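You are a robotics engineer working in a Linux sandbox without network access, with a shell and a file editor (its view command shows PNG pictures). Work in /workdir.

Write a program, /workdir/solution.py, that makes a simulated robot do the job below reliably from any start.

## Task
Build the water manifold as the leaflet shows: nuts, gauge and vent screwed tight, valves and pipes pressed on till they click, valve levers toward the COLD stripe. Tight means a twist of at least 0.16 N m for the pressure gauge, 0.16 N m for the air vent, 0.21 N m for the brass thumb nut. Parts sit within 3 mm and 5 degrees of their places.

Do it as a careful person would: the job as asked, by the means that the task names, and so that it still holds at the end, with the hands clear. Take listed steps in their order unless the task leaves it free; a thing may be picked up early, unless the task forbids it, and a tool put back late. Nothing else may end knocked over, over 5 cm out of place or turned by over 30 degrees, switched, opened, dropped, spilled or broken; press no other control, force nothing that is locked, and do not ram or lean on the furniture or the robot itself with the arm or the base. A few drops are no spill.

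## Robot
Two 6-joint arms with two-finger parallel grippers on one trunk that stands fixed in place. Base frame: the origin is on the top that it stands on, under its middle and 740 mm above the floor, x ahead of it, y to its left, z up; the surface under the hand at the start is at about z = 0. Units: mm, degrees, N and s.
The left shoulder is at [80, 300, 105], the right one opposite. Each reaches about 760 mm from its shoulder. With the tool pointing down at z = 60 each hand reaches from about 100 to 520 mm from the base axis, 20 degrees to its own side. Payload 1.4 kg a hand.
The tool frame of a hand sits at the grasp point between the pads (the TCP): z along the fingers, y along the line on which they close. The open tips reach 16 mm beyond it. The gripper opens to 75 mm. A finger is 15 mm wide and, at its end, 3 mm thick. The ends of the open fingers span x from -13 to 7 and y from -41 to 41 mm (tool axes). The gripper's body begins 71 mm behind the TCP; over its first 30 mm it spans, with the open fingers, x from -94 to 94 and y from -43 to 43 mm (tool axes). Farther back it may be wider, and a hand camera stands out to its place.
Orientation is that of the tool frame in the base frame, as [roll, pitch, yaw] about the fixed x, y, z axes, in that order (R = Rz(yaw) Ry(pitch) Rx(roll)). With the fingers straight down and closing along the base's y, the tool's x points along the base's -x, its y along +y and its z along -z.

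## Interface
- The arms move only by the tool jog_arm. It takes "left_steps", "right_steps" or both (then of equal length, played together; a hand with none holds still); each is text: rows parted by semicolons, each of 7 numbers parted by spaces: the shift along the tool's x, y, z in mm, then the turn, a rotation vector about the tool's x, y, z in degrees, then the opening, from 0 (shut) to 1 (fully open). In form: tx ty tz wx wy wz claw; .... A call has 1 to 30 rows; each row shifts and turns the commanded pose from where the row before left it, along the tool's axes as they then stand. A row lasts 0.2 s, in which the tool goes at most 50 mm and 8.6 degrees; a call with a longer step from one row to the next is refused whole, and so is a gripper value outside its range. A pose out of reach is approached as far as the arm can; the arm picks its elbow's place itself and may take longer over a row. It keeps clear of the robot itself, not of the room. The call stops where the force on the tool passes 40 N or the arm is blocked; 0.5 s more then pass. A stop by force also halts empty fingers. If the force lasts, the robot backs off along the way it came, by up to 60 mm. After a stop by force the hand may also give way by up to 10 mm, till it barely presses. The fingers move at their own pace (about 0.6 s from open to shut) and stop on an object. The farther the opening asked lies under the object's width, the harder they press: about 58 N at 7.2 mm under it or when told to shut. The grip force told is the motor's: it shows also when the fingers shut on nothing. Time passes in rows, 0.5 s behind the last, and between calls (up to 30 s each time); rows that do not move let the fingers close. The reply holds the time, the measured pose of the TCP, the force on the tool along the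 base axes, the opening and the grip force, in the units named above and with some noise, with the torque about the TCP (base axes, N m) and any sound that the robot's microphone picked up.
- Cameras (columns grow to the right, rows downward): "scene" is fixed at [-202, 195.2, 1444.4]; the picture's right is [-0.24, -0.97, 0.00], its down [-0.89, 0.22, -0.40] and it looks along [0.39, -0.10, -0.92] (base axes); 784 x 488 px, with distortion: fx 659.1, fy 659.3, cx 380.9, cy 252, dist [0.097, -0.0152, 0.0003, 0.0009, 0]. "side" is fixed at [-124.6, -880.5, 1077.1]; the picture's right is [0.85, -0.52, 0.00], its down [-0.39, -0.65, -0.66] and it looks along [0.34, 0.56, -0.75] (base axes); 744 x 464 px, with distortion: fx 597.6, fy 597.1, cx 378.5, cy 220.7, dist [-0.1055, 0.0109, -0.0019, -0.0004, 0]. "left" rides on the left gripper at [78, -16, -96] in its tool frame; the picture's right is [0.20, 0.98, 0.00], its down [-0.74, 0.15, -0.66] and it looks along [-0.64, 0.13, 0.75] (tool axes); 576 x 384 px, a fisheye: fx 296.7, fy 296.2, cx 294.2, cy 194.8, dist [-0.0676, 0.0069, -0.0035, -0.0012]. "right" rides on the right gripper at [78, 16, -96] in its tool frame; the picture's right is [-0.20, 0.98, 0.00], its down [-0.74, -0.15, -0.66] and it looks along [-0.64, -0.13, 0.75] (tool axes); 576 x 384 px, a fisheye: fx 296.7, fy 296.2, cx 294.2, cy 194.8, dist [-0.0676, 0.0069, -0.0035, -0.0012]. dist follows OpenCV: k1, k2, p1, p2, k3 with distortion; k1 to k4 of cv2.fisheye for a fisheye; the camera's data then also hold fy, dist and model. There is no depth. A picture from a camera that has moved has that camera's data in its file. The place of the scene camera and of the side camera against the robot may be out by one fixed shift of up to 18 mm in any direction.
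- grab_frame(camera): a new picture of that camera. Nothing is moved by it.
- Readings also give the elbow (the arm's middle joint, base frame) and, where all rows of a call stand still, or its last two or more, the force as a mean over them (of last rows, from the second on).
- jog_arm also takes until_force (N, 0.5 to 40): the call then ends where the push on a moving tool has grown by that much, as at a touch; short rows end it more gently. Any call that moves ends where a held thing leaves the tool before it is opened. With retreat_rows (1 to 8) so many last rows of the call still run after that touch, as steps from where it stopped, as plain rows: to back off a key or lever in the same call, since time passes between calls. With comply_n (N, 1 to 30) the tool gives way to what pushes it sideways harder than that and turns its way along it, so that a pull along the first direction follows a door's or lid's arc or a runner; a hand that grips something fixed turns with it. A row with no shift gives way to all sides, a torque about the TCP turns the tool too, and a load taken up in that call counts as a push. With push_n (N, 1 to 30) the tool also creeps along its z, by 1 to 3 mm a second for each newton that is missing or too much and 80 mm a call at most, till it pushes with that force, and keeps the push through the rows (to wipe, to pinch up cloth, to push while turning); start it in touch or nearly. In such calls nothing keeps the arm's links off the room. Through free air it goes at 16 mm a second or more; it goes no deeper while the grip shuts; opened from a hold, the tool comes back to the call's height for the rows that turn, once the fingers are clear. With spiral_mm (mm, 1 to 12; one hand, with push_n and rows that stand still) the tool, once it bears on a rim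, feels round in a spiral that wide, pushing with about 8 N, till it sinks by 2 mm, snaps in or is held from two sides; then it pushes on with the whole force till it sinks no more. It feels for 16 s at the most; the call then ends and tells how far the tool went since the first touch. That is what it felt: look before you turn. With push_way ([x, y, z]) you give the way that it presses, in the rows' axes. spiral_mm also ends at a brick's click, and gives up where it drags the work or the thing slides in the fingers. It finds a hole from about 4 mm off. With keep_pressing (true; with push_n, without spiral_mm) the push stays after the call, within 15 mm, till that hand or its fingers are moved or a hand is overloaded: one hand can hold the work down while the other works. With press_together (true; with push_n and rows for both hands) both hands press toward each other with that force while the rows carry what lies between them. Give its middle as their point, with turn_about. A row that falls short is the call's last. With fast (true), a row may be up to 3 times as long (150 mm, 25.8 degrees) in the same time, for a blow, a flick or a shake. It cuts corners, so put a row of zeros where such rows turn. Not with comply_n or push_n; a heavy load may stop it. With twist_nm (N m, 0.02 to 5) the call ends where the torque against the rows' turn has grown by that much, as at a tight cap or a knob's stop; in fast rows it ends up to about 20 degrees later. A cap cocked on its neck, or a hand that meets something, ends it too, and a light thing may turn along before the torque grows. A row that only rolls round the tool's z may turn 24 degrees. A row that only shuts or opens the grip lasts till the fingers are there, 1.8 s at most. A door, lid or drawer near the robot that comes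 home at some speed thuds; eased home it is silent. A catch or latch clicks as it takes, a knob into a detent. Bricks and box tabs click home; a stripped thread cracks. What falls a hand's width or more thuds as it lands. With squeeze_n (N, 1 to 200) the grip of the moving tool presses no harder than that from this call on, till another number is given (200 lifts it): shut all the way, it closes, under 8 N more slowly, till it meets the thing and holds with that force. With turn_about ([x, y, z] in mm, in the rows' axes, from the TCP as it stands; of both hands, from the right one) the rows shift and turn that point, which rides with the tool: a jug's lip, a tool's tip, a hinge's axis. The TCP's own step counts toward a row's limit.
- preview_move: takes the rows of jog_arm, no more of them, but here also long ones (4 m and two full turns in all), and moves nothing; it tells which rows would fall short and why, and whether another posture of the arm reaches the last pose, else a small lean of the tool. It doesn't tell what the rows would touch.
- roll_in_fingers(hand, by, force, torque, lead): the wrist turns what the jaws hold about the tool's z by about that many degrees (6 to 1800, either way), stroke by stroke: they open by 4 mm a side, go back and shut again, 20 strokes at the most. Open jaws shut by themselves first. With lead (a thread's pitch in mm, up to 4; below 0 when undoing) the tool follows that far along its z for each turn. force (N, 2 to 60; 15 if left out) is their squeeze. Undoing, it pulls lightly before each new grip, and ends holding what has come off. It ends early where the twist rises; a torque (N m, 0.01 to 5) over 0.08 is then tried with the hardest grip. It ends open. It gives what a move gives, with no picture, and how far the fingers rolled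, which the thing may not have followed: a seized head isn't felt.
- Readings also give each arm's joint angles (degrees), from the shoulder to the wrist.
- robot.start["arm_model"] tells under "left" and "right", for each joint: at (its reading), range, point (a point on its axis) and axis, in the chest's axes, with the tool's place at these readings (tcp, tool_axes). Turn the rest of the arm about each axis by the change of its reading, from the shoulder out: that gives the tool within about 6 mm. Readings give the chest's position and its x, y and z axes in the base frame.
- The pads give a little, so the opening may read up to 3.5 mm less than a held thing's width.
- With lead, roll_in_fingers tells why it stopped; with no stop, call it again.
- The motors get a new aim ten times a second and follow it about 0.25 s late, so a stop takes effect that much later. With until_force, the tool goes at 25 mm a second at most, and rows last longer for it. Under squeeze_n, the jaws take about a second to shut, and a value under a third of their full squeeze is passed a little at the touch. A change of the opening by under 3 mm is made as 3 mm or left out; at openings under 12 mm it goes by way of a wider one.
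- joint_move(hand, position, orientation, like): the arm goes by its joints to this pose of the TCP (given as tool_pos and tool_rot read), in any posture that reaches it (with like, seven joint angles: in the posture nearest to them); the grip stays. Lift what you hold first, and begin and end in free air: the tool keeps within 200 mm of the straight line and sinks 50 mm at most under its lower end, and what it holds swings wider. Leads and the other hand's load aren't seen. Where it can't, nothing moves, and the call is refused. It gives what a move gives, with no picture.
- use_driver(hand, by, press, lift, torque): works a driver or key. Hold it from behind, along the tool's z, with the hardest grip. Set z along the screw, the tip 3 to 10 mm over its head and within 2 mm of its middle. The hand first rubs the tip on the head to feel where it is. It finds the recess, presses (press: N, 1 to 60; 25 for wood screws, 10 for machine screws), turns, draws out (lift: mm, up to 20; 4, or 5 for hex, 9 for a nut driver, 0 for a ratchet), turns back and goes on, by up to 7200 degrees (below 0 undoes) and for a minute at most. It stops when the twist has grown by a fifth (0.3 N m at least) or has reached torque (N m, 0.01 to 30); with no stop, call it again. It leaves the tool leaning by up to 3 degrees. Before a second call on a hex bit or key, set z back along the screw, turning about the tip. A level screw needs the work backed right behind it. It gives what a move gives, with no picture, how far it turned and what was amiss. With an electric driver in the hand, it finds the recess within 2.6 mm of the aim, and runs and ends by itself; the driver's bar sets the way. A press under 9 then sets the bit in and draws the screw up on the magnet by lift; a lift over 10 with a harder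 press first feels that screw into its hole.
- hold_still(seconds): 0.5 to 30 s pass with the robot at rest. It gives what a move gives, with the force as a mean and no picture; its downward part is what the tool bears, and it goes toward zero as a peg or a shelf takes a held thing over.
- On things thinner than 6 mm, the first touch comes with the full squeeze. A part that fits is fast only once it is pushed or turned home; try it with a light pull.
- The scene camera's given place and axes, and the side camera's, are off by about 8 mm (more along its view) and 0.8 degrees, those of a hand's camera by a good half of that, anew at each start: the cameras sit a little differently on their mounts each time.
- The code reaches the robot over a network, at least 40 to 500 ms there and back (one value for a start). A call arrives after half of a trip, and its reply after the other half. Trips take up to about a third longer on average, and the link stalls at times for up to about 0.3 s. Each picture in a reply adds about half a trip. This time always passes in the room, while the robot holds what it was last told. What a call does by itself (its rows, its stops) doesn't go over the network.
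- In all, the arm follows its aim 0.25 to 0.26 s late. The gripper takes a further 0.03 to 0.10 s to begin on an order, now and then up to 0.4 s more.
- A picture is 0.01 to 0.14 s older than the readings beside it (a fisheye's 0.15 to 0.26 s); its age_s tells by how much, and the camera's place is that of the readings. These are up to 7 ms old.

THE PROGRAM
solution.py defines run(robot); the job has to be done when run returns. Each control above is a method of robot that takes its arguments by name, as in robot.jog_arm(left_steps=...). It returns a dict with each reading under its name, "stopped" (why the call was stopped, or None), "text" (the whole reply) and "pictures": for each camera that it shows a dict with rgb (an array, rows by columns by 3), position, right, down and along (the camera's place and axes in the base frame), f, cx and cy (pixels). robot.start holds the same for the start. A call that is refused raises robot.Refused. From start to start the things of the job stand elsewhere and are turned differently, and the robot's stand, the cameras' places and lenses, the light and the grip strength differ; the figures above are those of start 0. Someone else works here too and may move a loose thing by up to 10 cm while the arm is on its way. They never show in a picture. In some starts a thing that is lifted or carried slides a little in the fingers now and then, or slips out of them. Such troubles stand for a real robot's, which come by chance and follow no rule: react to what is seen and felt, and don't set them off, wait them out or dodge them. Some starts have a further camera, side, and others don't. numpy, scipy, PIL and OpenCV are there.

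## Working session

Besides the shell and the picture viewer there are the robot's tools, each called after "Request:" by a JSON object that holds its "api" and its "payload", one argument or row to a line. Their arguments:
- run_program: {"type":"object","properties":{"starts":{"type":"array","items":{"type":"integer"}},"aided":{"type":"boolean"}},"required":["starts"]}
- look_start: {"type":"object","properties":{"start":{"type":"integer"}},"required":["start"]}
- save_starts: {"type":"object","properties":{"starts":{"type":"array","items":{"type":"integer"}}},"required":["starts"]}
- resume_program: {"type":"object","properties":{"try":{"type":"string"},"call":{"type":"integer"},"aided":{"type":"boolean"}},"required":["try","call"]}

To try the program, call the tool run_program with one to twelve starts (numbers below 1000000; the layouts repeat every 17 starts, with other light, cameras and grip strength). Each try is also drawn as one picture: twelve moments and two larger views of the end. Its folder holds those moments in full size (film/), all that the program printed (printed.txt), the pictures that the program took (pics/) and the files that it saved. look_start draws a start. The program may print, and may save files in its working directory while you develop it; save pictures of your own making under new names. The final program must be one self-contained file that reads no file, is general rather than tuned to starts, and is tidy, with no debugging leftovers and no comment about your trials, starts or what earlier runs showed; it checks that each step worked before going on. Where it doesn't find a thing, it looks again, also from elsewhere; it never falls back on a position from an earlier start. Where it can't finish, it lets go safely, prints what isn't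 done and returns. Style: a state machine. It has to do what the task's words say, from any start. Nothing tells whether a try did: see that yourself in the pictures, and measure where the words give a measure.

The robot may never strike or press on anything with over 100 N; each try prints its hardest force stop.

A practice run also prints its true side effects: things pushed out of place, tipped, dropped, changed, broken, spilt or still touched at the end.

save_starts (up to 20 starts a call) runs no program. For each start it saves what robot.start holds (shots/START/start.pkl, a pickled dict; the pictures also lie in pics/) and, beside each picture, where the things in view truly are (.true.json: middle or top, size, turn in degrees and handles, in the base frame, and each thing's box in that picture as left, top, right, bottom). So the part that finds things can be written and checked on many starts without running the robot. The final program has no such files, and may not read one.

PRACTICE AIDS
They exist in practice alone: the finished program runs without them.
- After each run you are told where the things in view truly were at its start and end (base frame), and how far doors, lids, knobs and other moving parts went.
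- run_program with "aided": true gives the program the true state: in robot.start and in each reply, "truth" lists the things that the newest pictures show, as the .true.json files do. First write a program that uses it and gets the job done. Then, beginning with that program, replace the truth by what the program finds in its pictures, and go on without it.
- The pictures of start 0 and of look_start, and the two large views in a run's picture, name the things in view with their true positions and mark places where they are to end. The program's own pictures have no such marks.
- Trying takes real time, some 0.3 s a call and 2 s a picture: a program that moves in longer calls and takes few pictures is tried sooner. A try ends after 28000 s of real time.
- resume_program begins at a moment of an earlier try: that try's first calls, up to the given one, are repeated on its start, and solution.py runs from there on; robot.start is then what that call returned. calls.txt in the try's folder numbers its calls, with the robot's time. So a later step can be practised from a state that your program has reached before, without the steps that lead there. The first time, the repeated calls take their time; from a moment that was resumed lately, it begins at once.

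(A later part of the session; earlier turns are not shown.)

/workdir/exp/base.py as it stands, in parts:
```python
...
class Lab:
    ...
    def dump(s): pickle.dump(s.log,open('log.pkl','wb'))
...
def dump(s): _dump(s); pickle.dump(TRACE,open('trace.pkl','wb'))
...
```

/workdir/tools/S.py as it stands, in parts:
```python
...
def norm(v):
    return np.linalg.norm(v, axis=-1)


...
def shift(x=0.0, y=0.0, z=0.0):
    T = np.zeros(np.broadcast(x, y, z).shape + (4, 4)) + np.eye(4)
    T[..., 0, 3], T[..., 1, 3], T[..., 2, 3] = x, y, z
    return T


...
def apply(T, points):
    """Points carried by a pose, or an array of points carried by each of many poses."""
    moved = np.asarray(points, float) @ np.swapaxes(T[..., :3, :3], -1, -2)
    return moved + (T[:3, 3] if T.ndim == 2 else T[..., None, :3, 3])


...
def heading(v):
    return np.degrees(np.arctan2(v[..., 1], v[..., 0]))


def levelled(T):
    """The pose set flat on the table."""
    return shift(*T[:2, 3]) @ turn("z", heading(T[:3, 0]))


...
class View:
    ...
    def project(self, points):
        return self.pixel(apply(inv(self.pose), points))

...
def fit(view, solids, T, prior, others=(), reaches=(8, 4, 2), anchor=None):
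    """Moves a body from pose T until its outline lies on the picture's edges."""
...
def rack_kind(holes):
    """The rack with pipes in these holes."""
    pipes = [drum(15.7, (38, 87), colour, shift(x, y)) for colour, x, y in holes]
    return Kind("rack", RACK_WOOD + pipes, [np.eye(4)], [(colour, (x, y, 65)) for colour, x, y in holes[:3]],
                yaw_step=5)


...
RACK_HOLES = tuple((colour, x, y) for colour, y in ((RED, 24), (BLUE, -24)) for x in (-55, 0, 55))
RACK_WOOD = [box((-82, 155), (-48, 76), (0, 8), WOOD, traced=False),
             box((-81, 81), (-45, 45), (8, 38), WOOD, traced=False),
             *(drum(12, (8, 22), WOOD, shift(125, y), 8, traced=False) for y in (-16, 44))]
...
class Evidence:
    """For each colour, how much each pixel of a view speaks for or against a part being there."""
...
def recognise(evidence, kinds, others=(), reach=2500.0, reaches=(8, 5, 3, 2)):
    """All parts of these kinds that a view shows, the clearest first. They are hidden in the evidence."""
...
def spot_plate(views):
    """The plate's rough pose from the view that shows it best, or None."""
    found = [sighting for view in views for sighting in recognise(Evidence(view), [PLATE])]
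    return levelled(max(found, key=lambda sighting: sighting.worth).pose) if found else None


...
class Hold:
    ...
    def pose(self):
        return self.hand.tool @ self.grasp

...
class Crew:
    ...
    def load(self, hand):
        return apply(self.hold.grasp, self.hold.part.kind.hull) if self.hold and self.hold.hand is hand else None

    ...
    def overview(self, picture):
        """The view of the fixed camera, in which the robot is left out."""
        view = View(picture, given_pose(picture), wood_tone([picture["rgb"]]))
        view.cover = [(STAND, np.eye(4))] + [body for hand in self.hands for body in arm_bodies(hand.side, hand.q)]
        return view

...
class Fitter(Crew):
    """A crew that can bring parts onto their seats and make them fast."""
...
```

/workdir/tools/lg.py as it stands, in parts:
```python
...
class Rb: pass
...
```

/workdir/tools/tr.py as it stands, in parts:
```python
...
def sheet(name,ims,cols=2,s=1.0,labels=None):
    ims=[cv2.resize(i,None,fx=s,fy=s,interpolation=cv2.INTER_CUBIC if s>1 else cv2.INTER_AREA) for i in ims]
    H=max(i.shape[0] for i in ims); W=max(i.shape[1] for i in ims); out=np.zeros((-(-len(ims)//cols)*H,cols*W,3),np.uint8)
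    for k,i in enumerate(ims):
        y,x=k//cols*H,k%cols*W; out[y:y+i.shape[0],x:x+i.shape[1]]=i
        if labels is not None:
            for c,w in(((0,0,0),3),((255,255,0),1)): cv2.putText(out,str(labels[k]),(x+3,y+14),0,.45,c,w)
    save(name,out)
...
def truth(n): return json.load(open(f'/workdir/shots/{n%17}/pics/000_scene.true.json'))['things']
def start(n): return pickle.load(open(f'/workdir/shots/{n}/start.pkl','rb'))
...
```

```bash
cd /workdir/tools; CASES="1:485,-205 2:511,-207 5:513,-289 6:478,-272 2:152,-291 14:135,-361 3:415,-813 3:560,-777 7:656,-555" TOP=6 FROM=t45.py python world.py 100; sed -n 1,45p world.py | cut -c1-260
```

```text
== 1 vent [ 485.1 -204.7   23. ] axis [-0.5 -0.9  0. ] radial [ 1.   0.2 -0. ] J4 off 2.3
 down 188 reach 91 hover 87
   w54 tilt 0 roll 0.00 q [10 46 61 71 90 36] fingers -22@[463, -232, 17] body 32 links 137 self [251, 188, 238]
   w30 tilt 0 roll 0.00 q [ 17  45  65  69  90 -47] fingers -26@[463, -203, 13] body 22 links 120 self [259, 206, 241]
   w54 tilt 15 roll 0.00 q [ 13  33  82  52 100  39] fingers -21@[463, -229, 18] body 3 links 79 self [291, 239, 265]
   w30 tilt 15 roll 0.00 q [ 12  34  82  53  79 -50] fingers -29@[442, -204, 61] body 0 links 75 self [292, 251, 264]
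   w54 tilt 30 roll 0.00 q [ 18  24  99  34 111  40] fingers -15@[459, -227, 25] body -18@[391, -143, 71] links 72 self [307, 266, 283]
   w30 tilt 30 roll 0.00 q [  7  25  97  38  66 -53] fingers -28@[442, -211, 61] body 6 links 70 self [305, 278, 279]
== 2 vent [ 510.9 -207.3   17. ] axis [ 0.2  1.  -0.1] radial [ 1.   0.2 -0. ] J4 off -2.4
 down 170 reach 47 hover 46
   w30 tilt 5 roll 0.00 q [  9  46  63  74  94 111] fingers -3@[490, -194, 6] body 40 links 118 self [291, 314, 242]
   w30 tilt 10 roll 0.00 q [  3  42  73  64  80 106] fingers -4@[447, -196, 85] body -33@[451, -298, 56] links 105 self [308, 317, 255]
   w30 tilt 10 roll 0.00 q [ 13  48  59  71  80 -64] fingers -4@[488, -205, 6] body 10 links 101 self [273, 256, 247]
   w30 tilt 25 roll 0.00 q [  8  42  70  61  66 -67] fingers -5@[489, -202, 5] body 22 links 117 self [300, 295, 259]
   w30 tilt 25 roll 0.00 q [ -2  41  81  56  65 102] fingers -3@[490, -199, 6] body -61@[449, -305, 28] links 31 self [310, 302, 265]
   w54 tilt 16 roll -0.09 q [ 13  44  65  61 100  25] fingers 5 body -30@[595, -174, 97] links 154 self [301, 221, 261]
== 5 vent [ 513.2 -289.2   15. ] axis [-0.6  0.8  0. ] radial [ 1.  0. -0.] J4 off 1.8
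 down 188 reach 105 hover 101
   w54 tilt 0 roll 0.00 q [  5  51  53  73  89 -35] fingers -0@[489, -268, 9] body 49 links 155 self [251, 181, 237]
   w30 tilt 0 roll 0.00 q [-2 48 60 69 89 48] fingers -5@[492, -295, 5] body 20 links 151 self [261, 213, 241]
   w54 tilt 15 roll 0.00 q [  1  36  78  51  80 -37] fingers -2@[488, -265, 7] body 61 links 152 self [304, 244, 268]
   w30 tilt 15 roll 0.00 q [  2  37  77  54 101  52] fingers -6@[491, -298, 4] body -8@[432, -201, 81] links 148 self [299, 265, 265]
   w30 tilt 30 roll 0.00 q [  18   28  104   33  117 -114] fingers -47@[445, -253, 43] body -72@[439, -195, 18] links 20 self [328, 328, 277]
   w30 tilt 30 roll 0.00 q [  8  29  92  40 115  55] fingers -6@[489, -295, 4] body -40@[404, -198, 49] links 63 self [316, 297, 281]
== 6 vent [ 477.9 -271.7   23. ] axis [ 0.3 -1.   0. ] radial [ 1.   0.1 -0. ] J4 off 0.7
 down 188 reach 73 hover 71
   w30 tilt 0 roll 0.00 q [-2 36 79 63 92 73] fingers -26@[458, -274, 13] body 28 links 122 self [276, 270, 254]
   w54 tilt 0 roll 0.00 q [ 6 44 65 69 92 -9] fingers -22@[463, -242, 17] body 32 links 129 self [286, 180, 244]
   w30 tilt 0 roll 0.00 q [ 10  33  85  60  92 -95] fingers -52@[449, -255, 37] body -9@[432, -189, 80] links 72 self [291, 311, 256]
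   w30 tilt 15 roll 0.00 q [ 16  33  88  57 107 -89] fingers -59@[449, -252, 30] body -30@[435, -198, 59] links 55 self [287, 292, 260]
   w30 tilt 15 roll 0.00 q [  5  33  84  59 106  79] fingers -28@[456, -277, 12] body 6 links 77 self [286, 295, 258]
   w30 tilt 15 roll 0.00 q [-7 43 73 69 78 67] fingers -27@[458, -281, 13] body 50 links 121 self [259, 239, 245]
== 2 blue valve [ 152.3 -291.4   11. ] axis [ 0.8  0.6 -0. ] radial [ 1.   0.1 -0. ] J4 off -1.2
 down 70 reach 40 hover 39
   w38.5 tilt 0 roll -0.00 q [ 17 -27 150  56  90 -18] fingers 3 body -2@[81, -304, 109] links 151 self [74, 9, 75]
   w56.0 tilt 0 roll 0.00 q [ 30 -46 156  69  90 -95] fingers -79@[116, -305, 33] body -36@[66, -244, 76] links 154 self [30, 82, 34]
   w56.0 tilt 0 roll -0.00 q [-13 -32 152  60  90  42] fingers -52@[110, -321, 59] body 1 links 154 self [39, 54, 48]
   w56.0 tilt 12 roll -0.00 q [-22 -18 148  60  84  32] fingers 6 body 14 links 141 self [49, 45, 64]
   w38.5 tilt 15 roll 0.00 q [-69 -57 163  78  76  75] fingers -97@[114, -285, 14] body -66@[34, -324, 45] links 133 self [49, 69, 9]
   w38.5 tilt 15 roll -0.00 q [  4 -51 158  61  82 -31] fingers -59@[115, -284, 52] body -31@[32, -340, 81] links 156 self [53, 24, 33]
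== 14 blue valve [ 135.4 -361.    11. ] axis [ 0.1  1.  -0. ] radial [ 0.8 -0.6 -0. ] J4 off -1.4
 down 70 reach 42 hover 41
   w38.5 tilt 0 roll 0.00 q [-51 -32 151  64  91  42] fingers -56@[94, -343, 56] body -28@[93, -352, 83] links 150 self [25, 58, 42]
   w38.5 tilt 0 roll -0.00 q [ -5 -44 155  72  90 -93] fingers -82@[111, -324, 29] body -40@[102, -255, 72] links 125 self [24, 79, 26]
   w56.0 tilt 0 roll -0.00 q [-26 -25 147  62  90 -23] fingers 7 body 1 links 129 self [65, 17, 73]
   w56.0 tilt 12 roll -0.00 q [-22 -11 141  64  94 -19] fingers 6 body 14 links 116 self [78, 18, 89]
   w38.5 tilt 15 roll 0.00 q [-65 -12 144  64  84  27] fingers 3 body 13 links 108 self [54, 45, 72]
   w56.0 tilt 15 roll 0.00 q [-91 -57 160  78  76  92] fingers -86@[113, -323, 25] body -63@[37, -310, 49] links 137 self [32, 81, 32]
== 3 red valve [ 415.2 -813.4   11. ] axis [ 0.8  0.5 -0. ] radial [ 0.6 -0.8 -0. ] J4 off -2.8
 down 70 reach 9 hover 9
   w56.0 tilt 45 roll -0.00 q [-54  56  55  26  93   2] fingers 3 body -24@[368, -685, 15] links 98 self [397, 320, 305]
   w56.0 tilt 60 roll -0.00 q [-54  48  82  -8  94   2] fingers 3 body -43@[354, -664, -4] links 65 self [430, 382, 330]
   w38.5 tilt 30 roll 0.50 q [-57  62  43  47  91  89] fingers -12@[417, -789, -11] body 38 links 103 self [347, 331, 280]
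   w38.5 tilt 30 roll -0.50 q [-48  65  38  50  95 -83] fingers -12@[406, -796, -11] body 26 links 87 self [335, 313, 277]
   w38.5 tilt 33 roll 0.50 q [-64  70  31  53  73  84] fingers -12@[398, -803, -11] body 15 links 110 self [317, 290, 272]
   w38.5 tilt 33 roll 0.50 q [-53  62  42  49 108  94] fingers -13@[416, -791, -12] body 38 links 106 self [348, 353, 278]
== 3 red valve [ 559.7 -776.7   11. ] axis [-0.7 -0.8 -0. ] radial [ 0.7 -0.7 -0. ] J4 off -2.2
 down 70 reach 0 hover 0
== 7 red valve [ 656.3 -555.4   11. ] axis [ 0.8  0.6 -0. ] radial [ 0.9 -0.4 -0. ] J4 off 0.3
 down 70 reach 8 hover 8
   w56.0 tilt 60 roll -0.00 q [-16  56  64   5 122  23] fingers 3 body -22@[555, -470, -21] links 103 self [386, 358, 311]
   w38.5 tilt 33 roll 0.50 q [-28  58  55  33  89 114] fingers -12@[638, -546, -11] body 15 links 110 self [378, 368, 294]
   w38.5 tilt 41 roll 0.50 q [-32  58  62  22  72 112] fingers -12@[640, -545, -11] body -10@[537, -597, -8] links 56 self [381, 346, 304]
   w38.5 tilt 41 roll -0.50 q [-24  58  52  29  77 -62] fingers -14@[637, -547, -13] body 24 links 123 self [373, 344, 297]
   w38.5 tilt 52 roll 0.50 q [-36  62  62  13  56 111] fingers -13@[636, -547, -12] body -35@[548, -607, -34] links 25 self [367, 317, 304]
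   w38.5 tilt 52 roll -0.50 q [-28  55  64  15  61 -63] fingers -14@[639, -545, -13] body -16@[499, -626, 15] links 107 self [389, 385, 306]
"offline stand-in for the sim: python world.py START [troubles]"
import pickle,numpy as np,json,sys,importlib.util,os,time,cv2,shutil
N=int(sys.argv[1]); os.environ['START']=str(N); TROUBLE=len(sys.argv)>2 and sys.argv[2]=='t'
D=f'/workdir/off/{N}'; shutil.rmtree(D,ignore_errors=True); os.makedirs(D); shutil.copy(os.environ.get('PROG','/workdir/solution.py'),D+'/solution.py'); os.chdir(D)
spec=importlib.util.spec_from_file_location('sol',D+'/solution.py'); S=importlib.util.module_from_spec(spec); sys.modules['sol']=S; spec.loader.exec_module(S)
from sol import *
rng=np.random.default_rng(N)
RGB=np.array([[121,97,70],[135,122,106],[30,26,22],[135,44,36],[46,64,118],[125,86,28],[100,47,20],[190,176,158],[70,64,58]],np.float32)
def report(*a): S.say('   WORLD',*a)
class Thing:
    def __init__(s,kind,pose,hole=None): s.kind,s.pose,s.hole,s.step,s.turned,s.snapped,s.torque=kind,pose,hole,None,0.,False,0.; s.snap=rng.uniform(14,30)
    @property
    def rise(s):
        j=s.step.joint
        return 0. if j.way=='lay' else 1.3*max(s.turns-s.turned/360,0) if j.way=='screw' else 0. if s.snapped else 2.*(s.pose[2,2]>0)
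def tpose(t,z=0): return shift(*t['centre'][:2],z)@turn('z',t['yaw'])
LEAF={0:(555,-135,295,720),1:(570,-145,290,720),5:(560,-55,380,760),13:(545,-215,215,650)}
class R:
    class Refused(Exception): pass
    def __init__(s,n):
        s.start=pickle.load(open(f'/workdir/shots/{n}/start.pkl','rb')); truth=json.load(open(f'/workdir/shots/{n}/pics/000_scene.true.json'))['things']
        s.r=dict(s.start); s.t=0; s.things=[]; s.steps=leaflet(); s.seen=set(); s.cpu=time.process_time(); s.fixed=[]; s.calls=0
        for t in truth:
            m=t['name']; c=RED if 'red' in m.split() else BLUE; z=max(t['foot_top_z'][0],0)
            if 'backplate' in m: s.plate=tpose(t)
            elif 'pipe' in m: s.rack=tpose(t)@shift(55,-24); s.things+=[Thing(PIPES[c],s.rack@shift(x,y,8),1) for c,x,y in RACK_HOLES]
            elif 'manifold bar' in m: s.things.append(Thing(BARS[c],tpose(t)@shift(-9.2)))
            elif 'clamp' in m:
                T=turn('y',t['tilt']) if t['tilt']>30 else turn('x',t['tilt']); T=shift(*t['centre'])@turn('z',t['yaw'])@T@shift(z=-6); s.things.append(Thing(CLAMP,T))
                if z>5: s.fixed.append(([box((-60,60),(-90,90),(0,z),WOOD)],tpose(t)))
            elif 'nut' in m: s.things.append(Thing(NUT,tpose(t)))
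            elif 'gauge' in m: s.things.append(Thing(GAUGE,tpose(t,z)@GAUGE.rests[2*(t['tilt']>90)]))
            elif 'vent' in m: s.things.append(Thing(VENT,shift(*t['centre'])@turn('z',t['yaw']+90)@turn('y',t['tilt'])@shift(z=-27.5)))
            elif 'valve' in m: s.things.append(Thing(VALVES[c],tpose(t)@shift(-6)@turn('z',90)@VALVES[c].rests[1]))
        pts=np.vstack([apply(t.pose,t.kind.hull) for t in s.things]+[apply(s.plate,PLATE.hull),apply(s.rack,RACK_WOOD[0].points)])
        best=max(((min(pts[np.abs(pts[:,1]-y)<225,0].max(),600)*-1-abs(y-60)*.02,y) for y in range(-200,300,20)))
        x,y0,y1,yw=LEAF.get(n,(max(545,-best[0]+10),best[1]-212,best[1]+212,max(pts[:,1].max()+70,420))); s.yw=yw
        s.fixed+=[([Solid([(x+k*187+d,y,k*300) for k in (0,1) for y in (y0,y1) for d in (0,8+(1-k)*180)],7)],np.eye(4)),(RACK_WOOD,s.rack),(PLATE.solids,s.plate)]
        s.H={}
        for h,side in SIDE.items():
            T=shift(*s.r[h+'_tool_pos']); T[:3,:3]=Rotation.from_euler('xyz',s.r[h+'_tool_rot'],degrees=True).as_matrix(); p=s.start['pictures'][h]
            H=s.H[h]=type('H',(),{})(); H.side,H.aim,H.q,H.w,H.squeeze,H.slack,H.held,H.name=side,T,inverse(side,T),75.,58.,0.,None,h; H.qa=H.q
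            H.arm=Arm(side,Arm.USUAL+Arm.SPREAD*rng.normal(0,.9,12)); H.mount=inv(T)@given_pose(p); H.true_mount=H.mount@twist(rng.normal(0,1,6)*[2,2,2,.2,.2,.2]); H.cmd=75.
        s.rays={}; s.pics0={k:dict(v) for k,v in s.start['pictures'].items()}
        s.start=dict(s.start,pictures={k:s.grab_frame(k)['pictures'][k] for k in ('scene','left','right')})
```

```bash
cd /workdir/tools; cat common.py | head -50; cat > t46.py <<'EOF'
import json,cv2,numpy as np,sys
tiles=[]
for n,name in ((1,'vent'),(2,'vent'),(5,'vent'),(6,'vent'),(18,'vent'),(19,'vent'),(22,'vent'),(23,'vent')):
    try: T=json.load(open(f'/workdir/shots/{n}/pics/000_scene.true.json'))['things']
    except Exception as e: continue
    im=cv2.imread(f'/workdir/shots/{n}/pics/000_scene.png')
    for t in T:
        if name in t['name'] or 'pipe' in t['name']: print(n,{k:v for k,v in t.items() if k in ('name','centre','yaw','tilt','foot_top_z','size')})
    t=[t for t in T if name in t['name']][0]; b=[v for k,v in t.items() if 'box' in k][0]; cx,cy=int((b[0]+b[2])/2),int((b[1]+b[3])/2)
    im=cv2.copyMakeBorder(im,60,60,60,60,0); tiles.append(cv2.resize(im[cy+10:cy+110,cx+10:cx+110],(400,400),interpolation=cv2.INTER_CUBIC))
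while len(tiles)%4: tiles.append(tiles[0]*0)
cv2.imwrite('/workdir/v/a.png',np.vstack([np.hstack(tiles[i:i+4]) for i in range(0,len(tiles),4)]))
EOF
python t46.py; ls /workdir/shots /workdir/runs | tr '\n' ' '
```

```text
import pickle, json, numpy as np, cv2, glob, os
def start(n): return pickle.load(open(f'/workdir/shots/{n}/start.pkl','rb'))
def truth(n): return json.load(open(f'/workdir/shots/{n}/pics/000_scene.true.json'))['things']
def save(name,rgb,s=1,interp=cv2.INTER_CUBIC):
    if s!=1: rgb=cv2.resize(rgb,None,fx=s,fy=s,interpolation=interp)
    cv2.imwrite(f'/workdir/v/{name}.png',np.ascontiguousarray(rgb[...,::-1]) if rgb.ndim==3 else rgb)
def runlog(name): return pickle.load(open(glob.glob(f'/workdir/runs/{name}*/log.pkl')[0],'rb'))
def sheet(name,ims,cols=2,s=1.0,labels=None):
    ims=[cv2.resize(i,None,fx=s,fy=s,interpolation=cv2.INTER_CUBIC if s>1 else cv2.INTER_AREA) for i in ims]
    H=max(i.shape[0] for i in ims); W=max(i.shape[1] for i in ims)
    rows=-(-len(ims)//cols); out=np.zeros((rows*H,cols*W,3),np.uint8)
    for k,i in enumerate(ims):
        y,x=k//cols*H,k%cols*W
        out[y:y+i.shape[0],x:x+i.shape[1]]=i
        if labels is not None:
            cv2.putText(out,str(labels[k]),(x+3,y+14),0,.45,(0,0,0),3); cv2.putText(out,str(labels[k]),(x+3,y+14),0,.45,(255,255,0),1)
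    save(name,out)
import sys; sys.path.insert(0,'/workdir/dev')
from cam import *
np.set_printoptions(precision=2,suppress=True,linewidth=160)
from vis import *
PAL=np.array([[150,110,60],[170,170,170],[20,20,20],[255,0,0],[0,60,255],[255,220,0],[255,120,0]],np.float32)
def clsimg(v): return (v.cls@PAL).clip(0,255).astype(np.uint8)
def overlay(v,items,s=2,crop=None,gam=.75):
    im=cv2.resize((255*(v.rgb/255.)**gam).astype(np.uint8),None,fx=s,fy=s,interpolation=cv2.INTER_CUBIC)
    for it in items:
        if isinstance(it,dict): c,T=it['c'],it['T']; ok=(np.abs(it['e'])<1)&(it['w']>.1)
        else: c=contour(v,it[0],it[1],it[2] if len(it)>2 else (),2.); T=it[1]; ok=np.ones(len(c['P']),bool)
        for p,o in zip(v.project(apply(T,c['P'])),ok):
            x,y=((p+.5)*s-.5).round().astype(int); im[max(y-(s>2),0):y+1,max(x-(s>2),0):x+1]=(0,255,0) if o else (255,0,255)
    if crop is not None: im=im[max(0,int(crop[1]*s)):int(crop[3]*s),max(0,int(crop[0]*s)):int(crop[2]*s)]
    return im
1 {'name': 'air vent', 'centre': [485.0, -205.0, 23.0], 'size': [30.0, 30.0, 55.0], 'yaw': 152.0, 'tilt': 90, 'foot_top_z': [4.0, 41.0]}
1 {'name': 'red pipe tail', 'centre': [439.0, -145.0, 48.0], 'size': [16.0, 16.0, 80.0], 'yaw': -90.0, 'tilt': 0, 'foot_top_z': [8.0, 88.0]}
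2 {'name': 'air vent', 'centre': [511.0, -207.0, 17.0], 'size': [30.0, 30.0, 55.0], 'yaw': -11.0, 'tilt': 95, 'foot_top_z': [-1.0, 34.0]}
2 {'name': 'red pipe tail', 'centre': [439.0, -195.0, 48.0], 'size': [16.0, 16.0, 80.0], 'yaw': -90.0, 'tilt': 0, 'foot_top_z': [8.0, 88.0]}
5 {'name': 'air vent', 'centre': [513.0, -289.0, 15.0], 'size': [30.0, 30.0, 55.0], 'yaw': 38.0, 'tilt': 90, 'foot_top_z': [-4.0, 33.0]}
5 {'name': 'red pipe tail', 'centre': [439.0, -145.0, 48.0], 'size': [16.0, 16.0, 80.0], 'yaw': -90.0, 'tilt': 0, 'foot_top_z': [8.0, 88.0]}
6 {'name': 'air vent', 'centre': [478.0, -272.0, 23.0], 'size': [30.0, 30.0, 55.0], 'yaw': -164.0, 'tilt': 90, 'foot_top_z': [2.0, 44.0]}
6 {'name': 'red pipe tail', 'centre': [439.0, -145.0, 48.0], 'size': [16.0, 16.0, 80.0], 'yaw': -90.0, 'tilt': 0, 'foot_top_z': [8.0, 88.0]}
/workdir/runs: 002_start0 003_start0 004_start0 005_start17 005_start18 005_start19 005_start20 005_start21 005_start22 005_start23 005_start24 005_start25 005_start26 005_start27 005_start28 006_start15 007_start17 007_start19 007_start32 007_start33 008_start0 008_start12 008_start15 009_start0 009_start12 010_start0 010_start1 010_start10 010_start11 010_start13 010_start14 010_start3 010_start36 010_start5 010_start7 010_start8 010_start9 011_start0 011_start1 011_start13 012_start0 012_start1 012_start13 012_start5 013_start51 013_start52 013_start53 013_start54 013_start56 013_start58 013_start59 013_start60 013_start61 013_start64 013_start65 013_start66 014_start56 014_start58 014_start66  /workdir/shots: 0 1 10 11 12 13 14 15 16 2 3 4 5 6 7 8 9 
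```

View /workdir/v/a.png

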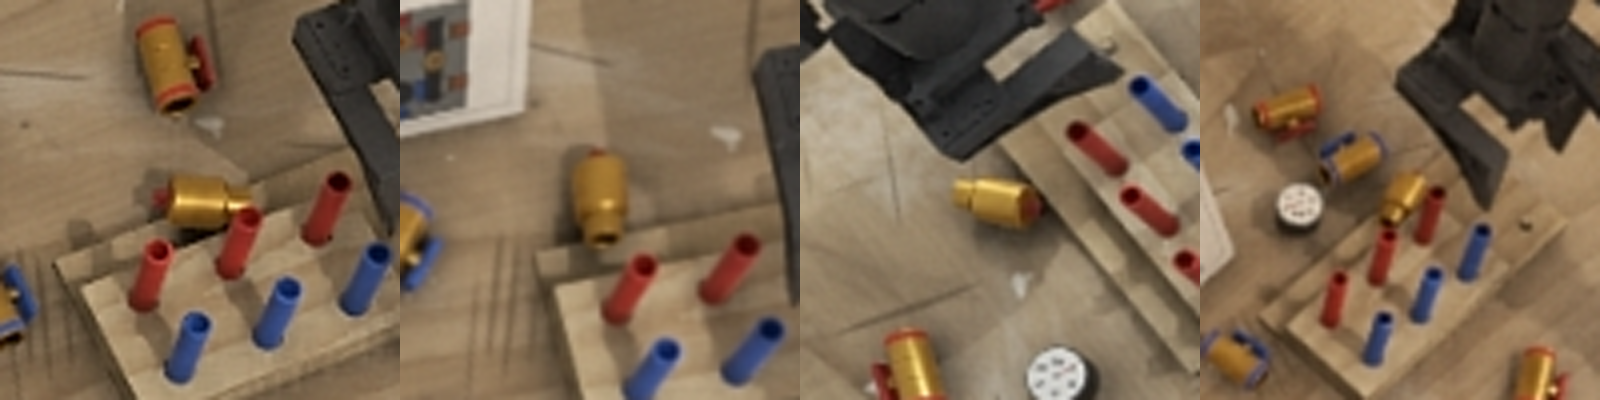

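```bash
cd /workdir/tools; cat ../src/07*; cat lg.py | head -60
```

```text
# ------------------------------------------------------------------------------- recognition

def square(size):
    return np.ones((size, size), np.uint8)


def shoulder_range(places):
    return np.minimum(*(norm(places[..., :2] - shoulder(side)[:2]) for side in SIDE.values()))


def in_workspace(places):
    return (places[..., 0] > 20) & (shoulder_range(places) < 740) & (shoulder_range(places) > 80)


class Evidence:
    """For each colour, how much each pixel of a view speaks for or against a part being there."""

    def __init__(self, view):
        chances = view.chances.copy()
        chances[..., BRASS] = cv2.morphologyEx(view.chances[..., BRASS], cv2.MORPH_CLOSE, square(5))
        chances[..., RED:COPPER] = cv2.dilate(chances[..., RED:COPPER], square(3))
        chances = chances / np.float32(255)
        self.view, self.wood = view, chances[..., WOOD]
        self.votes = 1.4 * chances - 0.4 - 0.6 * self.wood[..., None] * (1 - chances)
        self.votes[..., GREY] += 0.5 * self.wood + 0.3 * chances[..., BLACK]
        shade = sigmoid((view.tone[2] - 0.7 - np.log(view.rgb[..., 1] + np.float32(4))) / 0.1)
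        self.votes[..., BLACK] = np.maximum(self.votes[..., BLACK], 1.2 * shade * self.wood - 1)
        self.open = view.inside(np.moveaxis(np.indices(self.wood.shape)[::-1], 0, -1), 1)
        self.hide(~self.open | view.mask(view.cover, 4))
        self.uncovered, self.raw_votes = self.open.copy(), self.votes.copy()

    def hide(self, mask):
        self.open &= ~mask
        self.votes[mask] = 0

    def show(self, mask):
        """Counts pixels again whose known bodies are in fact covered by a part."""
        mask = mask & self.uncovered
        self.open |= mask
        self.votes[mask] = self.raw_votes[mask]

    def explain(self, bodies):
        """Sets aside the colours of known bodies, but not those of what may lie on them."""
        mask = self.view.mask(bodies, 2)
        self.open &= ~mask
        self.votes[mask] = self.votes[mask].clip(0)
        for colour in range(GREY, COPPER + 1):
            own = [([solid for solid in solids if solid.colour == colour], T) for solids, T in bodies]
            self.votes[self.view.mask(own, 3), colour] = 0

    def seeds(self, colour, reach):
        """Pixel places spread over the patches of one colour that lie on the table within reach."""
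        patch = (self.votes[..., colour] > 0.2).astype(np.uint8)
        if colour in (BLACK, GREY):
            patch = cv2.morphologyEx(cv2.morphologyEx(patch, cv2.MORPH_CLOSE, square(3)), cv2.MORPH_OPEN, square(3))
        _, labels, stats, centres = cv2.connectedComponentsWithStats(patch)
        sizes = norm(self.view.on_level(centres, 15.0) - self.view.eye) / self.view.focal[0]
        found = []
        for k in np.flatnonzero(stats[1:, 4] * sizes[1:] ** 2 > (80 if colour in NAMES else 150)) + 1:
            pixels = np.argwhere(labels == k)[:, ::-1].astype(np.float32)
            count = int(len(pixels) * sizes[k] ** 2 / 900)
            found.append(centres[k])
            if 1 < count < 9:
                cv2.setRNGSeed(0)
                found += list(cv2.kmeans(pixels, count, None, (3, 8, 1.0), 1, cv2.KMEANS_PP_CENTERS)[2])
        found = np.array(found, float).reshape(-1, 2)
        places = self.view.on_level(found, 15.0)
        return found[(self.view.rays(found)[:, 2] < -0.3) & in_workspace(places)
                     & (norm(places - self.view.eye) < reach)]

    def weigh(self, kind, poses, offsets=np.zeros((1, 2)), most=220):
        """For each pose and each shift in the picture: the area that speaks for it, shows, and faces us."""
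        step = slice(None, None, max(1, len(kind.skin.points) // most))
        skin, view = kind.skin, self.view
        points = apply(poses, skin.points[step])
        facing = (skin.normals[step] @ np.swapaxes(poses[:, :3, :3], 1, 2) * unit(view.eye - points)).sum(-1)
        weights = np.maximum(facing, 0) * skin.areas[step] * step.step
        if kind.radius < 50:
            ways = (apply(inv(poses), [view.eye])[:, 0] - kind.middle) @ Skin.WAYS.T
            weights *= np.array([skin.exposed(int(way))[step] for way in ways.argmax(1)])
        uv = (view.project(points)[:, None] + offsets[:, None] + 0.5).astype(np.int32)
        rows, columns = np.clip(uv[..., 1], 0, len(self.open) - 1), np.clip(uv[..., 0], 0, self.open.shape[1] - 1)
        votes = (self.votes[rows, columns, skin.colours[step]] * weights[:, None]).sum(-1)
        return votes, (self.open[rows, columns] * weights[:, None]).sum(-1), weights.sum(-1)

    def guess(self, kind, seed, mark, rest):
        """The best pose of one rest that puts a mark near a seed, its votes, and their share of its area."""
        upright = abs(rest[2, 2]) > 0.99
        yaws = np.arange(0, 1 if kind.round and upright else 180 if kind is CLAMP else 360, kind.yaw_step)
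        poses = turn("z", yaws) @ rest
        marks = apply(poses, [mark])[:, 0]
        place = self.view.on_level(seed, marks[0, 2])
        poses[:, :3, 3] += place - marks
        stride = 5.0 * self.view.focal[0] / norm(place - self.view.eye)
        for steps in ((-1, 0, 1), (-1.8, -1.2, -0.6, 0, 0.6, 1.2, 1.8)):
            offsets = grid(steps, steps) * stride
            votes, shown, whole = self.weigh(kind, poses, offsets)
            poses, (i, j) = poses[np.argsort(-votes.max(1))[:3]], np.unravel_index(votes.argmax(), votes.shape)
        moved = self.view.on_level(seed + offsets[j], place[2]) - place
        return shift(*moved) @ poses[0], votes[i, j], votes[i, j] / max(shown[i, j], 0.6 * whole[i])

    def on_wood(self, kind, T):
        """Whether a thing is ringed by the table, which the pictures on the leaflet are not."""
        around = self.view.project(ring(kind.radius + 12, 0, 36, apply(T, kind.middle)))
        known = self.view.inside(around) & (sample(self.open.astype(np.uint8), around[None])[0] > 0)
        return known.sum() < 10 or sample(self.wood, around[None])[0, known].mean() > 0.3


class Sighting:
    """A part's fitted pose in a view, and how well the colours there bear it out."""

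    def __init__(self, evidence, kind, found):
        self.kind, self.fit, self.pose = kind, found, found.pose
        self.centre = apply(found.pose, kind.middle)
        self.support, shown, whole = (float(x.flat[0]) for x in evidence.weigh(kind, found.pose[None], most=600))
        self.visible, self.share = shown / whole, self.support / max(shown, 0.5 * whole)
        nearness = min(1.0, (240 / norm(self.centre - evidence.view.eye)) ** 0.7)
        self.refuted = self.visible > 0.6 and self.share < 0.15 - 1.2 * (1 - nearness)
        self.quality = found.score * np.clip(self.share / 0.55, 0, 1) * min(1.0, 0.3 + self.visible) * nearness

    @property
    def worth(self):
        return self.support * self.fit.score ** 2

    @property
    def clear(self):
        return self.share > 0.38 and self.fit.score > 0.45

    @property
    def sure(self):
        return self.share > 0.42 and self.fit.score > 0.6


def examine(evidence, kind, T, others=(), reaches=(10, 6, 3, 2)):
    """Fits a loose part's outline from a rough pose."""
    height, lean = (5.0, 8.0) if kind in (CLAMP, VENT, GAUGE) else (2.5, 3.0)
    prior = belief(T, (25, 25, height), (lean, lean, 15))
    return Sighting(evidence, kind, fit(evidence.view, kind.solids, T, prior, others, reaches))


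def fit_plate(view, solids, T):
    """Fits the plate, with what is on it, from a pose that may be a few centimetres off."""
    poses, offsets = T @ turn("z", np.arange(-8, 9, 2.0)), grid(*[np.arange(-48, 49, 4.0)] * 2)
    votes = Evidence(view).weigh(PLATE, poses, offsets, 300)[0]
    i, j = np.unravel_index(votes.argmax(), votes.shape)
    T = shift(*(view.on_level(view.project(T[:3, 3]) + offsets[j], T[2, 3]) - T[:3, 3])) @ poses[i]
    return fit(view, solids, T, belief(T, 30, 6), reaches=(25, 14, 8, 5, 3, 2, 2))


def recognise(evidence, kinds, others=(), reach=2500.0, reaches=(8, 5, 3, 2)):
    """All parts of these kinds that a view shows, the clearest first. They are hidden in the evidence."""
    tried, sightings = [], []
    for colour in sorted({colour for kind in kinds for colour, _ in kind.marks}):
        for seed in evidence.seeds(colour, reach):
            guesses = [(kind, *evidence.guess(kind, seed, mark, rest)) for kind in kinds
                       for c, mark in kind.marks if c == colour for rest in kind.rests]
            for kind, T, _, _ in sorted((g for g in guesses if g[3] > 0.25), key=lambda g: -g[2])[:3]:
                if not any(kind is other and max(gap(T, pose)) < 6 for other, pose in tried):
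                    tried.append((kind, T))
                    sightings.append(examine(evidence, kind, T, others, reaches))
    found = []
    for sighting in sorted(sightings, key=lambda s: -s.worth):
        sighting = Sighting(evidence, sighting.kind, sighting.fit)
        if sighting.clear and evidence.on_wood(sighting.kind, sighting.pose):
            found.append(sighting)
            evidence.hide(evidence.view.mask([(sighting.kind.solids, sighting.pose)], 2))
    return found


def spot_plate(views):
    """The plate's rough pose from the view that shows it best, or None."""
    found = [sighting for view in views for sighting in recognise(Evidence(view), [PLATE])]
    return levelled(max(found, key=lambda sighting: sighting.worth).pose) if found else None
from tr import *
import os
KINDS={k.name:k for k in [PLATE,CLAMP,NUT,GAUGE,VENT,*BARS.values(),*VALVES.values(),*PIPES.values()]}
def folder(n): return f'/workdir/off/{n}' if isinstance(n,int) else glob.glob(f'/workdir/runs/{n}')[0]
def each(n,f='log'):
    with open(folder(n)+f'/{f}.pkl','rb') as fh:
        while True:
            try: yield pickle.load(fh)
            except EOFError: return
def entry(n,k): return next(e for e in each(n) if e['n']==k)
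def at(n,t): return [e for e in each(n) if e['t']<=t+.5][-1]
class Rb: pass
def crew_of(e,layout=0,walls=None):
    r=Rb(); r.start=start(layout%17); C=Fitter(r); B=C.bench; B.plate,B.rack=e['plate'],e['rack']; C.floor=48.
    B.loose=[Part(KINDS[k],T,q,h) for k,T,q,h in e['loose']]
    for s,x in zip(B.steps,e['steps']): s.placed,s.fast,s.turned=x
    if e.get('chart') is not None: B.chart.seen,B.chart.wood,B.chart.ridges,B.chart.stood_on=[np.asarray(x,float) for x in e['chart'][:3]]+[e['chart'][3]>0]
    for h in C.hands:
        h.q=PARKED
        if e.get('errors') is not None: h.arm=Arm(h.side,e['errors'][12*(h.side<0):][:12])
        if h.name==e['hand']: h.q,h.slack,h.mount,h.tone,C.busy=e['q'],e['slack'],e['mount'],e['tone'],h; h.reply=dict(h.reply); h.reply[h.name+'_grip_width']=e['width']
    return C
def shown(e,s=1.5,crop=None,extra=(),only=None):
    v=vw(e); C=crew_of(e); last={}
    for name,T,sc,cnt in e['bodies']:
        if sc>.3 and (only is None or name in only): last[name,tuple((T[:2,3]/25).round())]=(KINDS[name].solids if name in KINDS else C.bench.assembly(),T)
    return over(v,list(last.values())+list(extra),s,crop)
def topmap(C,marks=()):
    H=C.bench.heights(); im=cv2.applyColorMap(np.clip(H*2.5,0,255).astype(np.uint8),cv2.COLORMAP_TURBO)[...,::-1].copy(); im[H<1]=np.where(np.kron(C.bench.chart.bare(),np.ones((4,4)))[H<1,None],200,120)
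    for p in [shoulder(1),shoulder(-1),*marks]: r,c=cells(np.asarray(p)[:2]); cv2.circle(im,(int(c),int(r)),4,(255,0,255),2)
    return im[::-1,::-1]
```

```bash
cd /workdir/tools; cat > t47.py <<'EOF'
# rack poses and top views of all layouts from the scene pictures
from lg import *
import pickle
out={}; tiles=[]
for n in range(17):
    r=Rb(); r.start=start(n); C=Fitter(r); v=C.overview(r.start['pictures']['scene'])
    T=truth(n); pl=[t for t in T if 'backplate' in t['name']][0]; P=spot_plate([v])
    if P is not None and norm(P[:2,3]-pl['centre'][:2])<40: v.pose=shift(*(np.array(pl['centre'][:2])-P[:2,3]))@v.pose
    ev=Evidence(v); f=recognise(ev,[rack_kind(RACK_HOLES)])
    pt=[t for t in T if 'pipe' in t['name']]
    print(n,[(t['centre'],t['yaw']) for t in pt],[(s.pose[:2,3].round(),heading(s.pose[:3,0]).round(),round(s.fit.score,2),round(s.visible,2)) for s in f])
    if f: out[n]=levelled(f[0].pose)
    X,Y=np.meshgrid(np.arange(850,-50,-3.),np.arange(850,-950,-3.),indexing='ij'); uv=v.project(np.dstack([X,Y,0*X])).astype(np.float32)
    im=cv2.remap(v.rgb,uv[...,0],uv[...,1],cv2.INTER_CUBIC); im=(255*(im/255.)**.7).astype(np.uint8)
    for y in range(800,-950,-200): cv2.putText(im,str(y),((850-y)//3-10,295),0,.3,(255,255,0)); im[:6,(850-y)//3]=255,0,0
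    for x in range(800,0,-100): im[(850-x)//3,::8]=0,255,0
    if f:
        for so in RACK_WOOD[:2]:
            p=apply(out[n],so.points); cv2.polylines(im,[cv2.convexHull(((850-p[:,1::-1])/3).astype(np.int32))],True,(255,0,255))
    tiles.append(im)
pickle.dump(out,open('racks.pkl','wb'))
sheet('a',tiles[:9],3,1,range(9)); sheet('b',tiles[9:],3,1,range(9,17))
EOF
python t47.py
```

```text
0 [([439.0, -195.0, 48.0], -90.0)] [(array([ 411., -246.]), np.float64(-90.0), 0.9, 0.61)]
1 [([439.0, -145.0, 48.0], -90.0)] [(array([ 408., -196.]), np.float64(-90.0), 0.82, 0.95)]
2 [([439.0, -195.0, 48.0], -90.0)] [(array([ 412., -241.]), np.float64(-89.0), 0.83, 0.81)]
3 [([418.0, -543.0, 48.0], -91.0)] [(array([ 391., -588.]), np.float64(-90.0), 0.86, 1.0)]
4 [([439.0, -145.0, 48.0], -90.0)] [(array([ 409., -197.]), np.float64(-90.0), 0.76, 0.95)]
5 [([439.0, -145.0, 48.0], -90.0)] [(array([ 417., -196.]), np.float64(-89.0), 0.89, 0.99)]
6 [([439.0, -145.0, 48.0], -90.0)] [(array([ 409., -192.]), np.float64(-89.0), 0.87, 0.99)]
7 [([419.0, -355.0, 48.0], -87.0)] [(array([ 391., -414.]), np.float64(-87.0), 0.82, 1.0)]
8 [([439.0, -245.0, 48.0], -90.0)] [(array([ 416., -298.]), np.float64(-90.0), 0.79, 0.49)]
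9 [([439.0, -145.0, 48.0], -90.0)] [(array([ 419., -193.]), np.float64(-88.0), 0.91, 0.96)]
10 [([439.0, -45.0, 48.0], -90.0)] [(array([414., -91.]), np.float64(-90.0), 0.93, 1.0)]
11 [([439.0, -145.0, 48.0], -90.0)] [(array([ 409., -195.]), np.float64(-90.0), 0.86, 1.0)]
12 [([439.0, -245.0, 48.0], -90.0)] [(array([ 415., -293.]), np.float64(-89.0), 0.82, 0.89)]
13 [([399.0, -227.0, 48.0], -80.0)] [(array([ 388., -282.]), np.float64(-79.0), 0.87, 0.58)]
14 [([373.0, -242.0, 48.0], -81.0)] []
15 [([444.0, -179.0, 48.0], -88.0)] [(array([ 418., -228.]), np.float64(-87.0), 0.8, 0.81)]
16 [([481.0, -269.0, 48.0], -76.0)] [(array([ 465., -327.]), np.float64(-77.0), 0.78, 1.0)]
```

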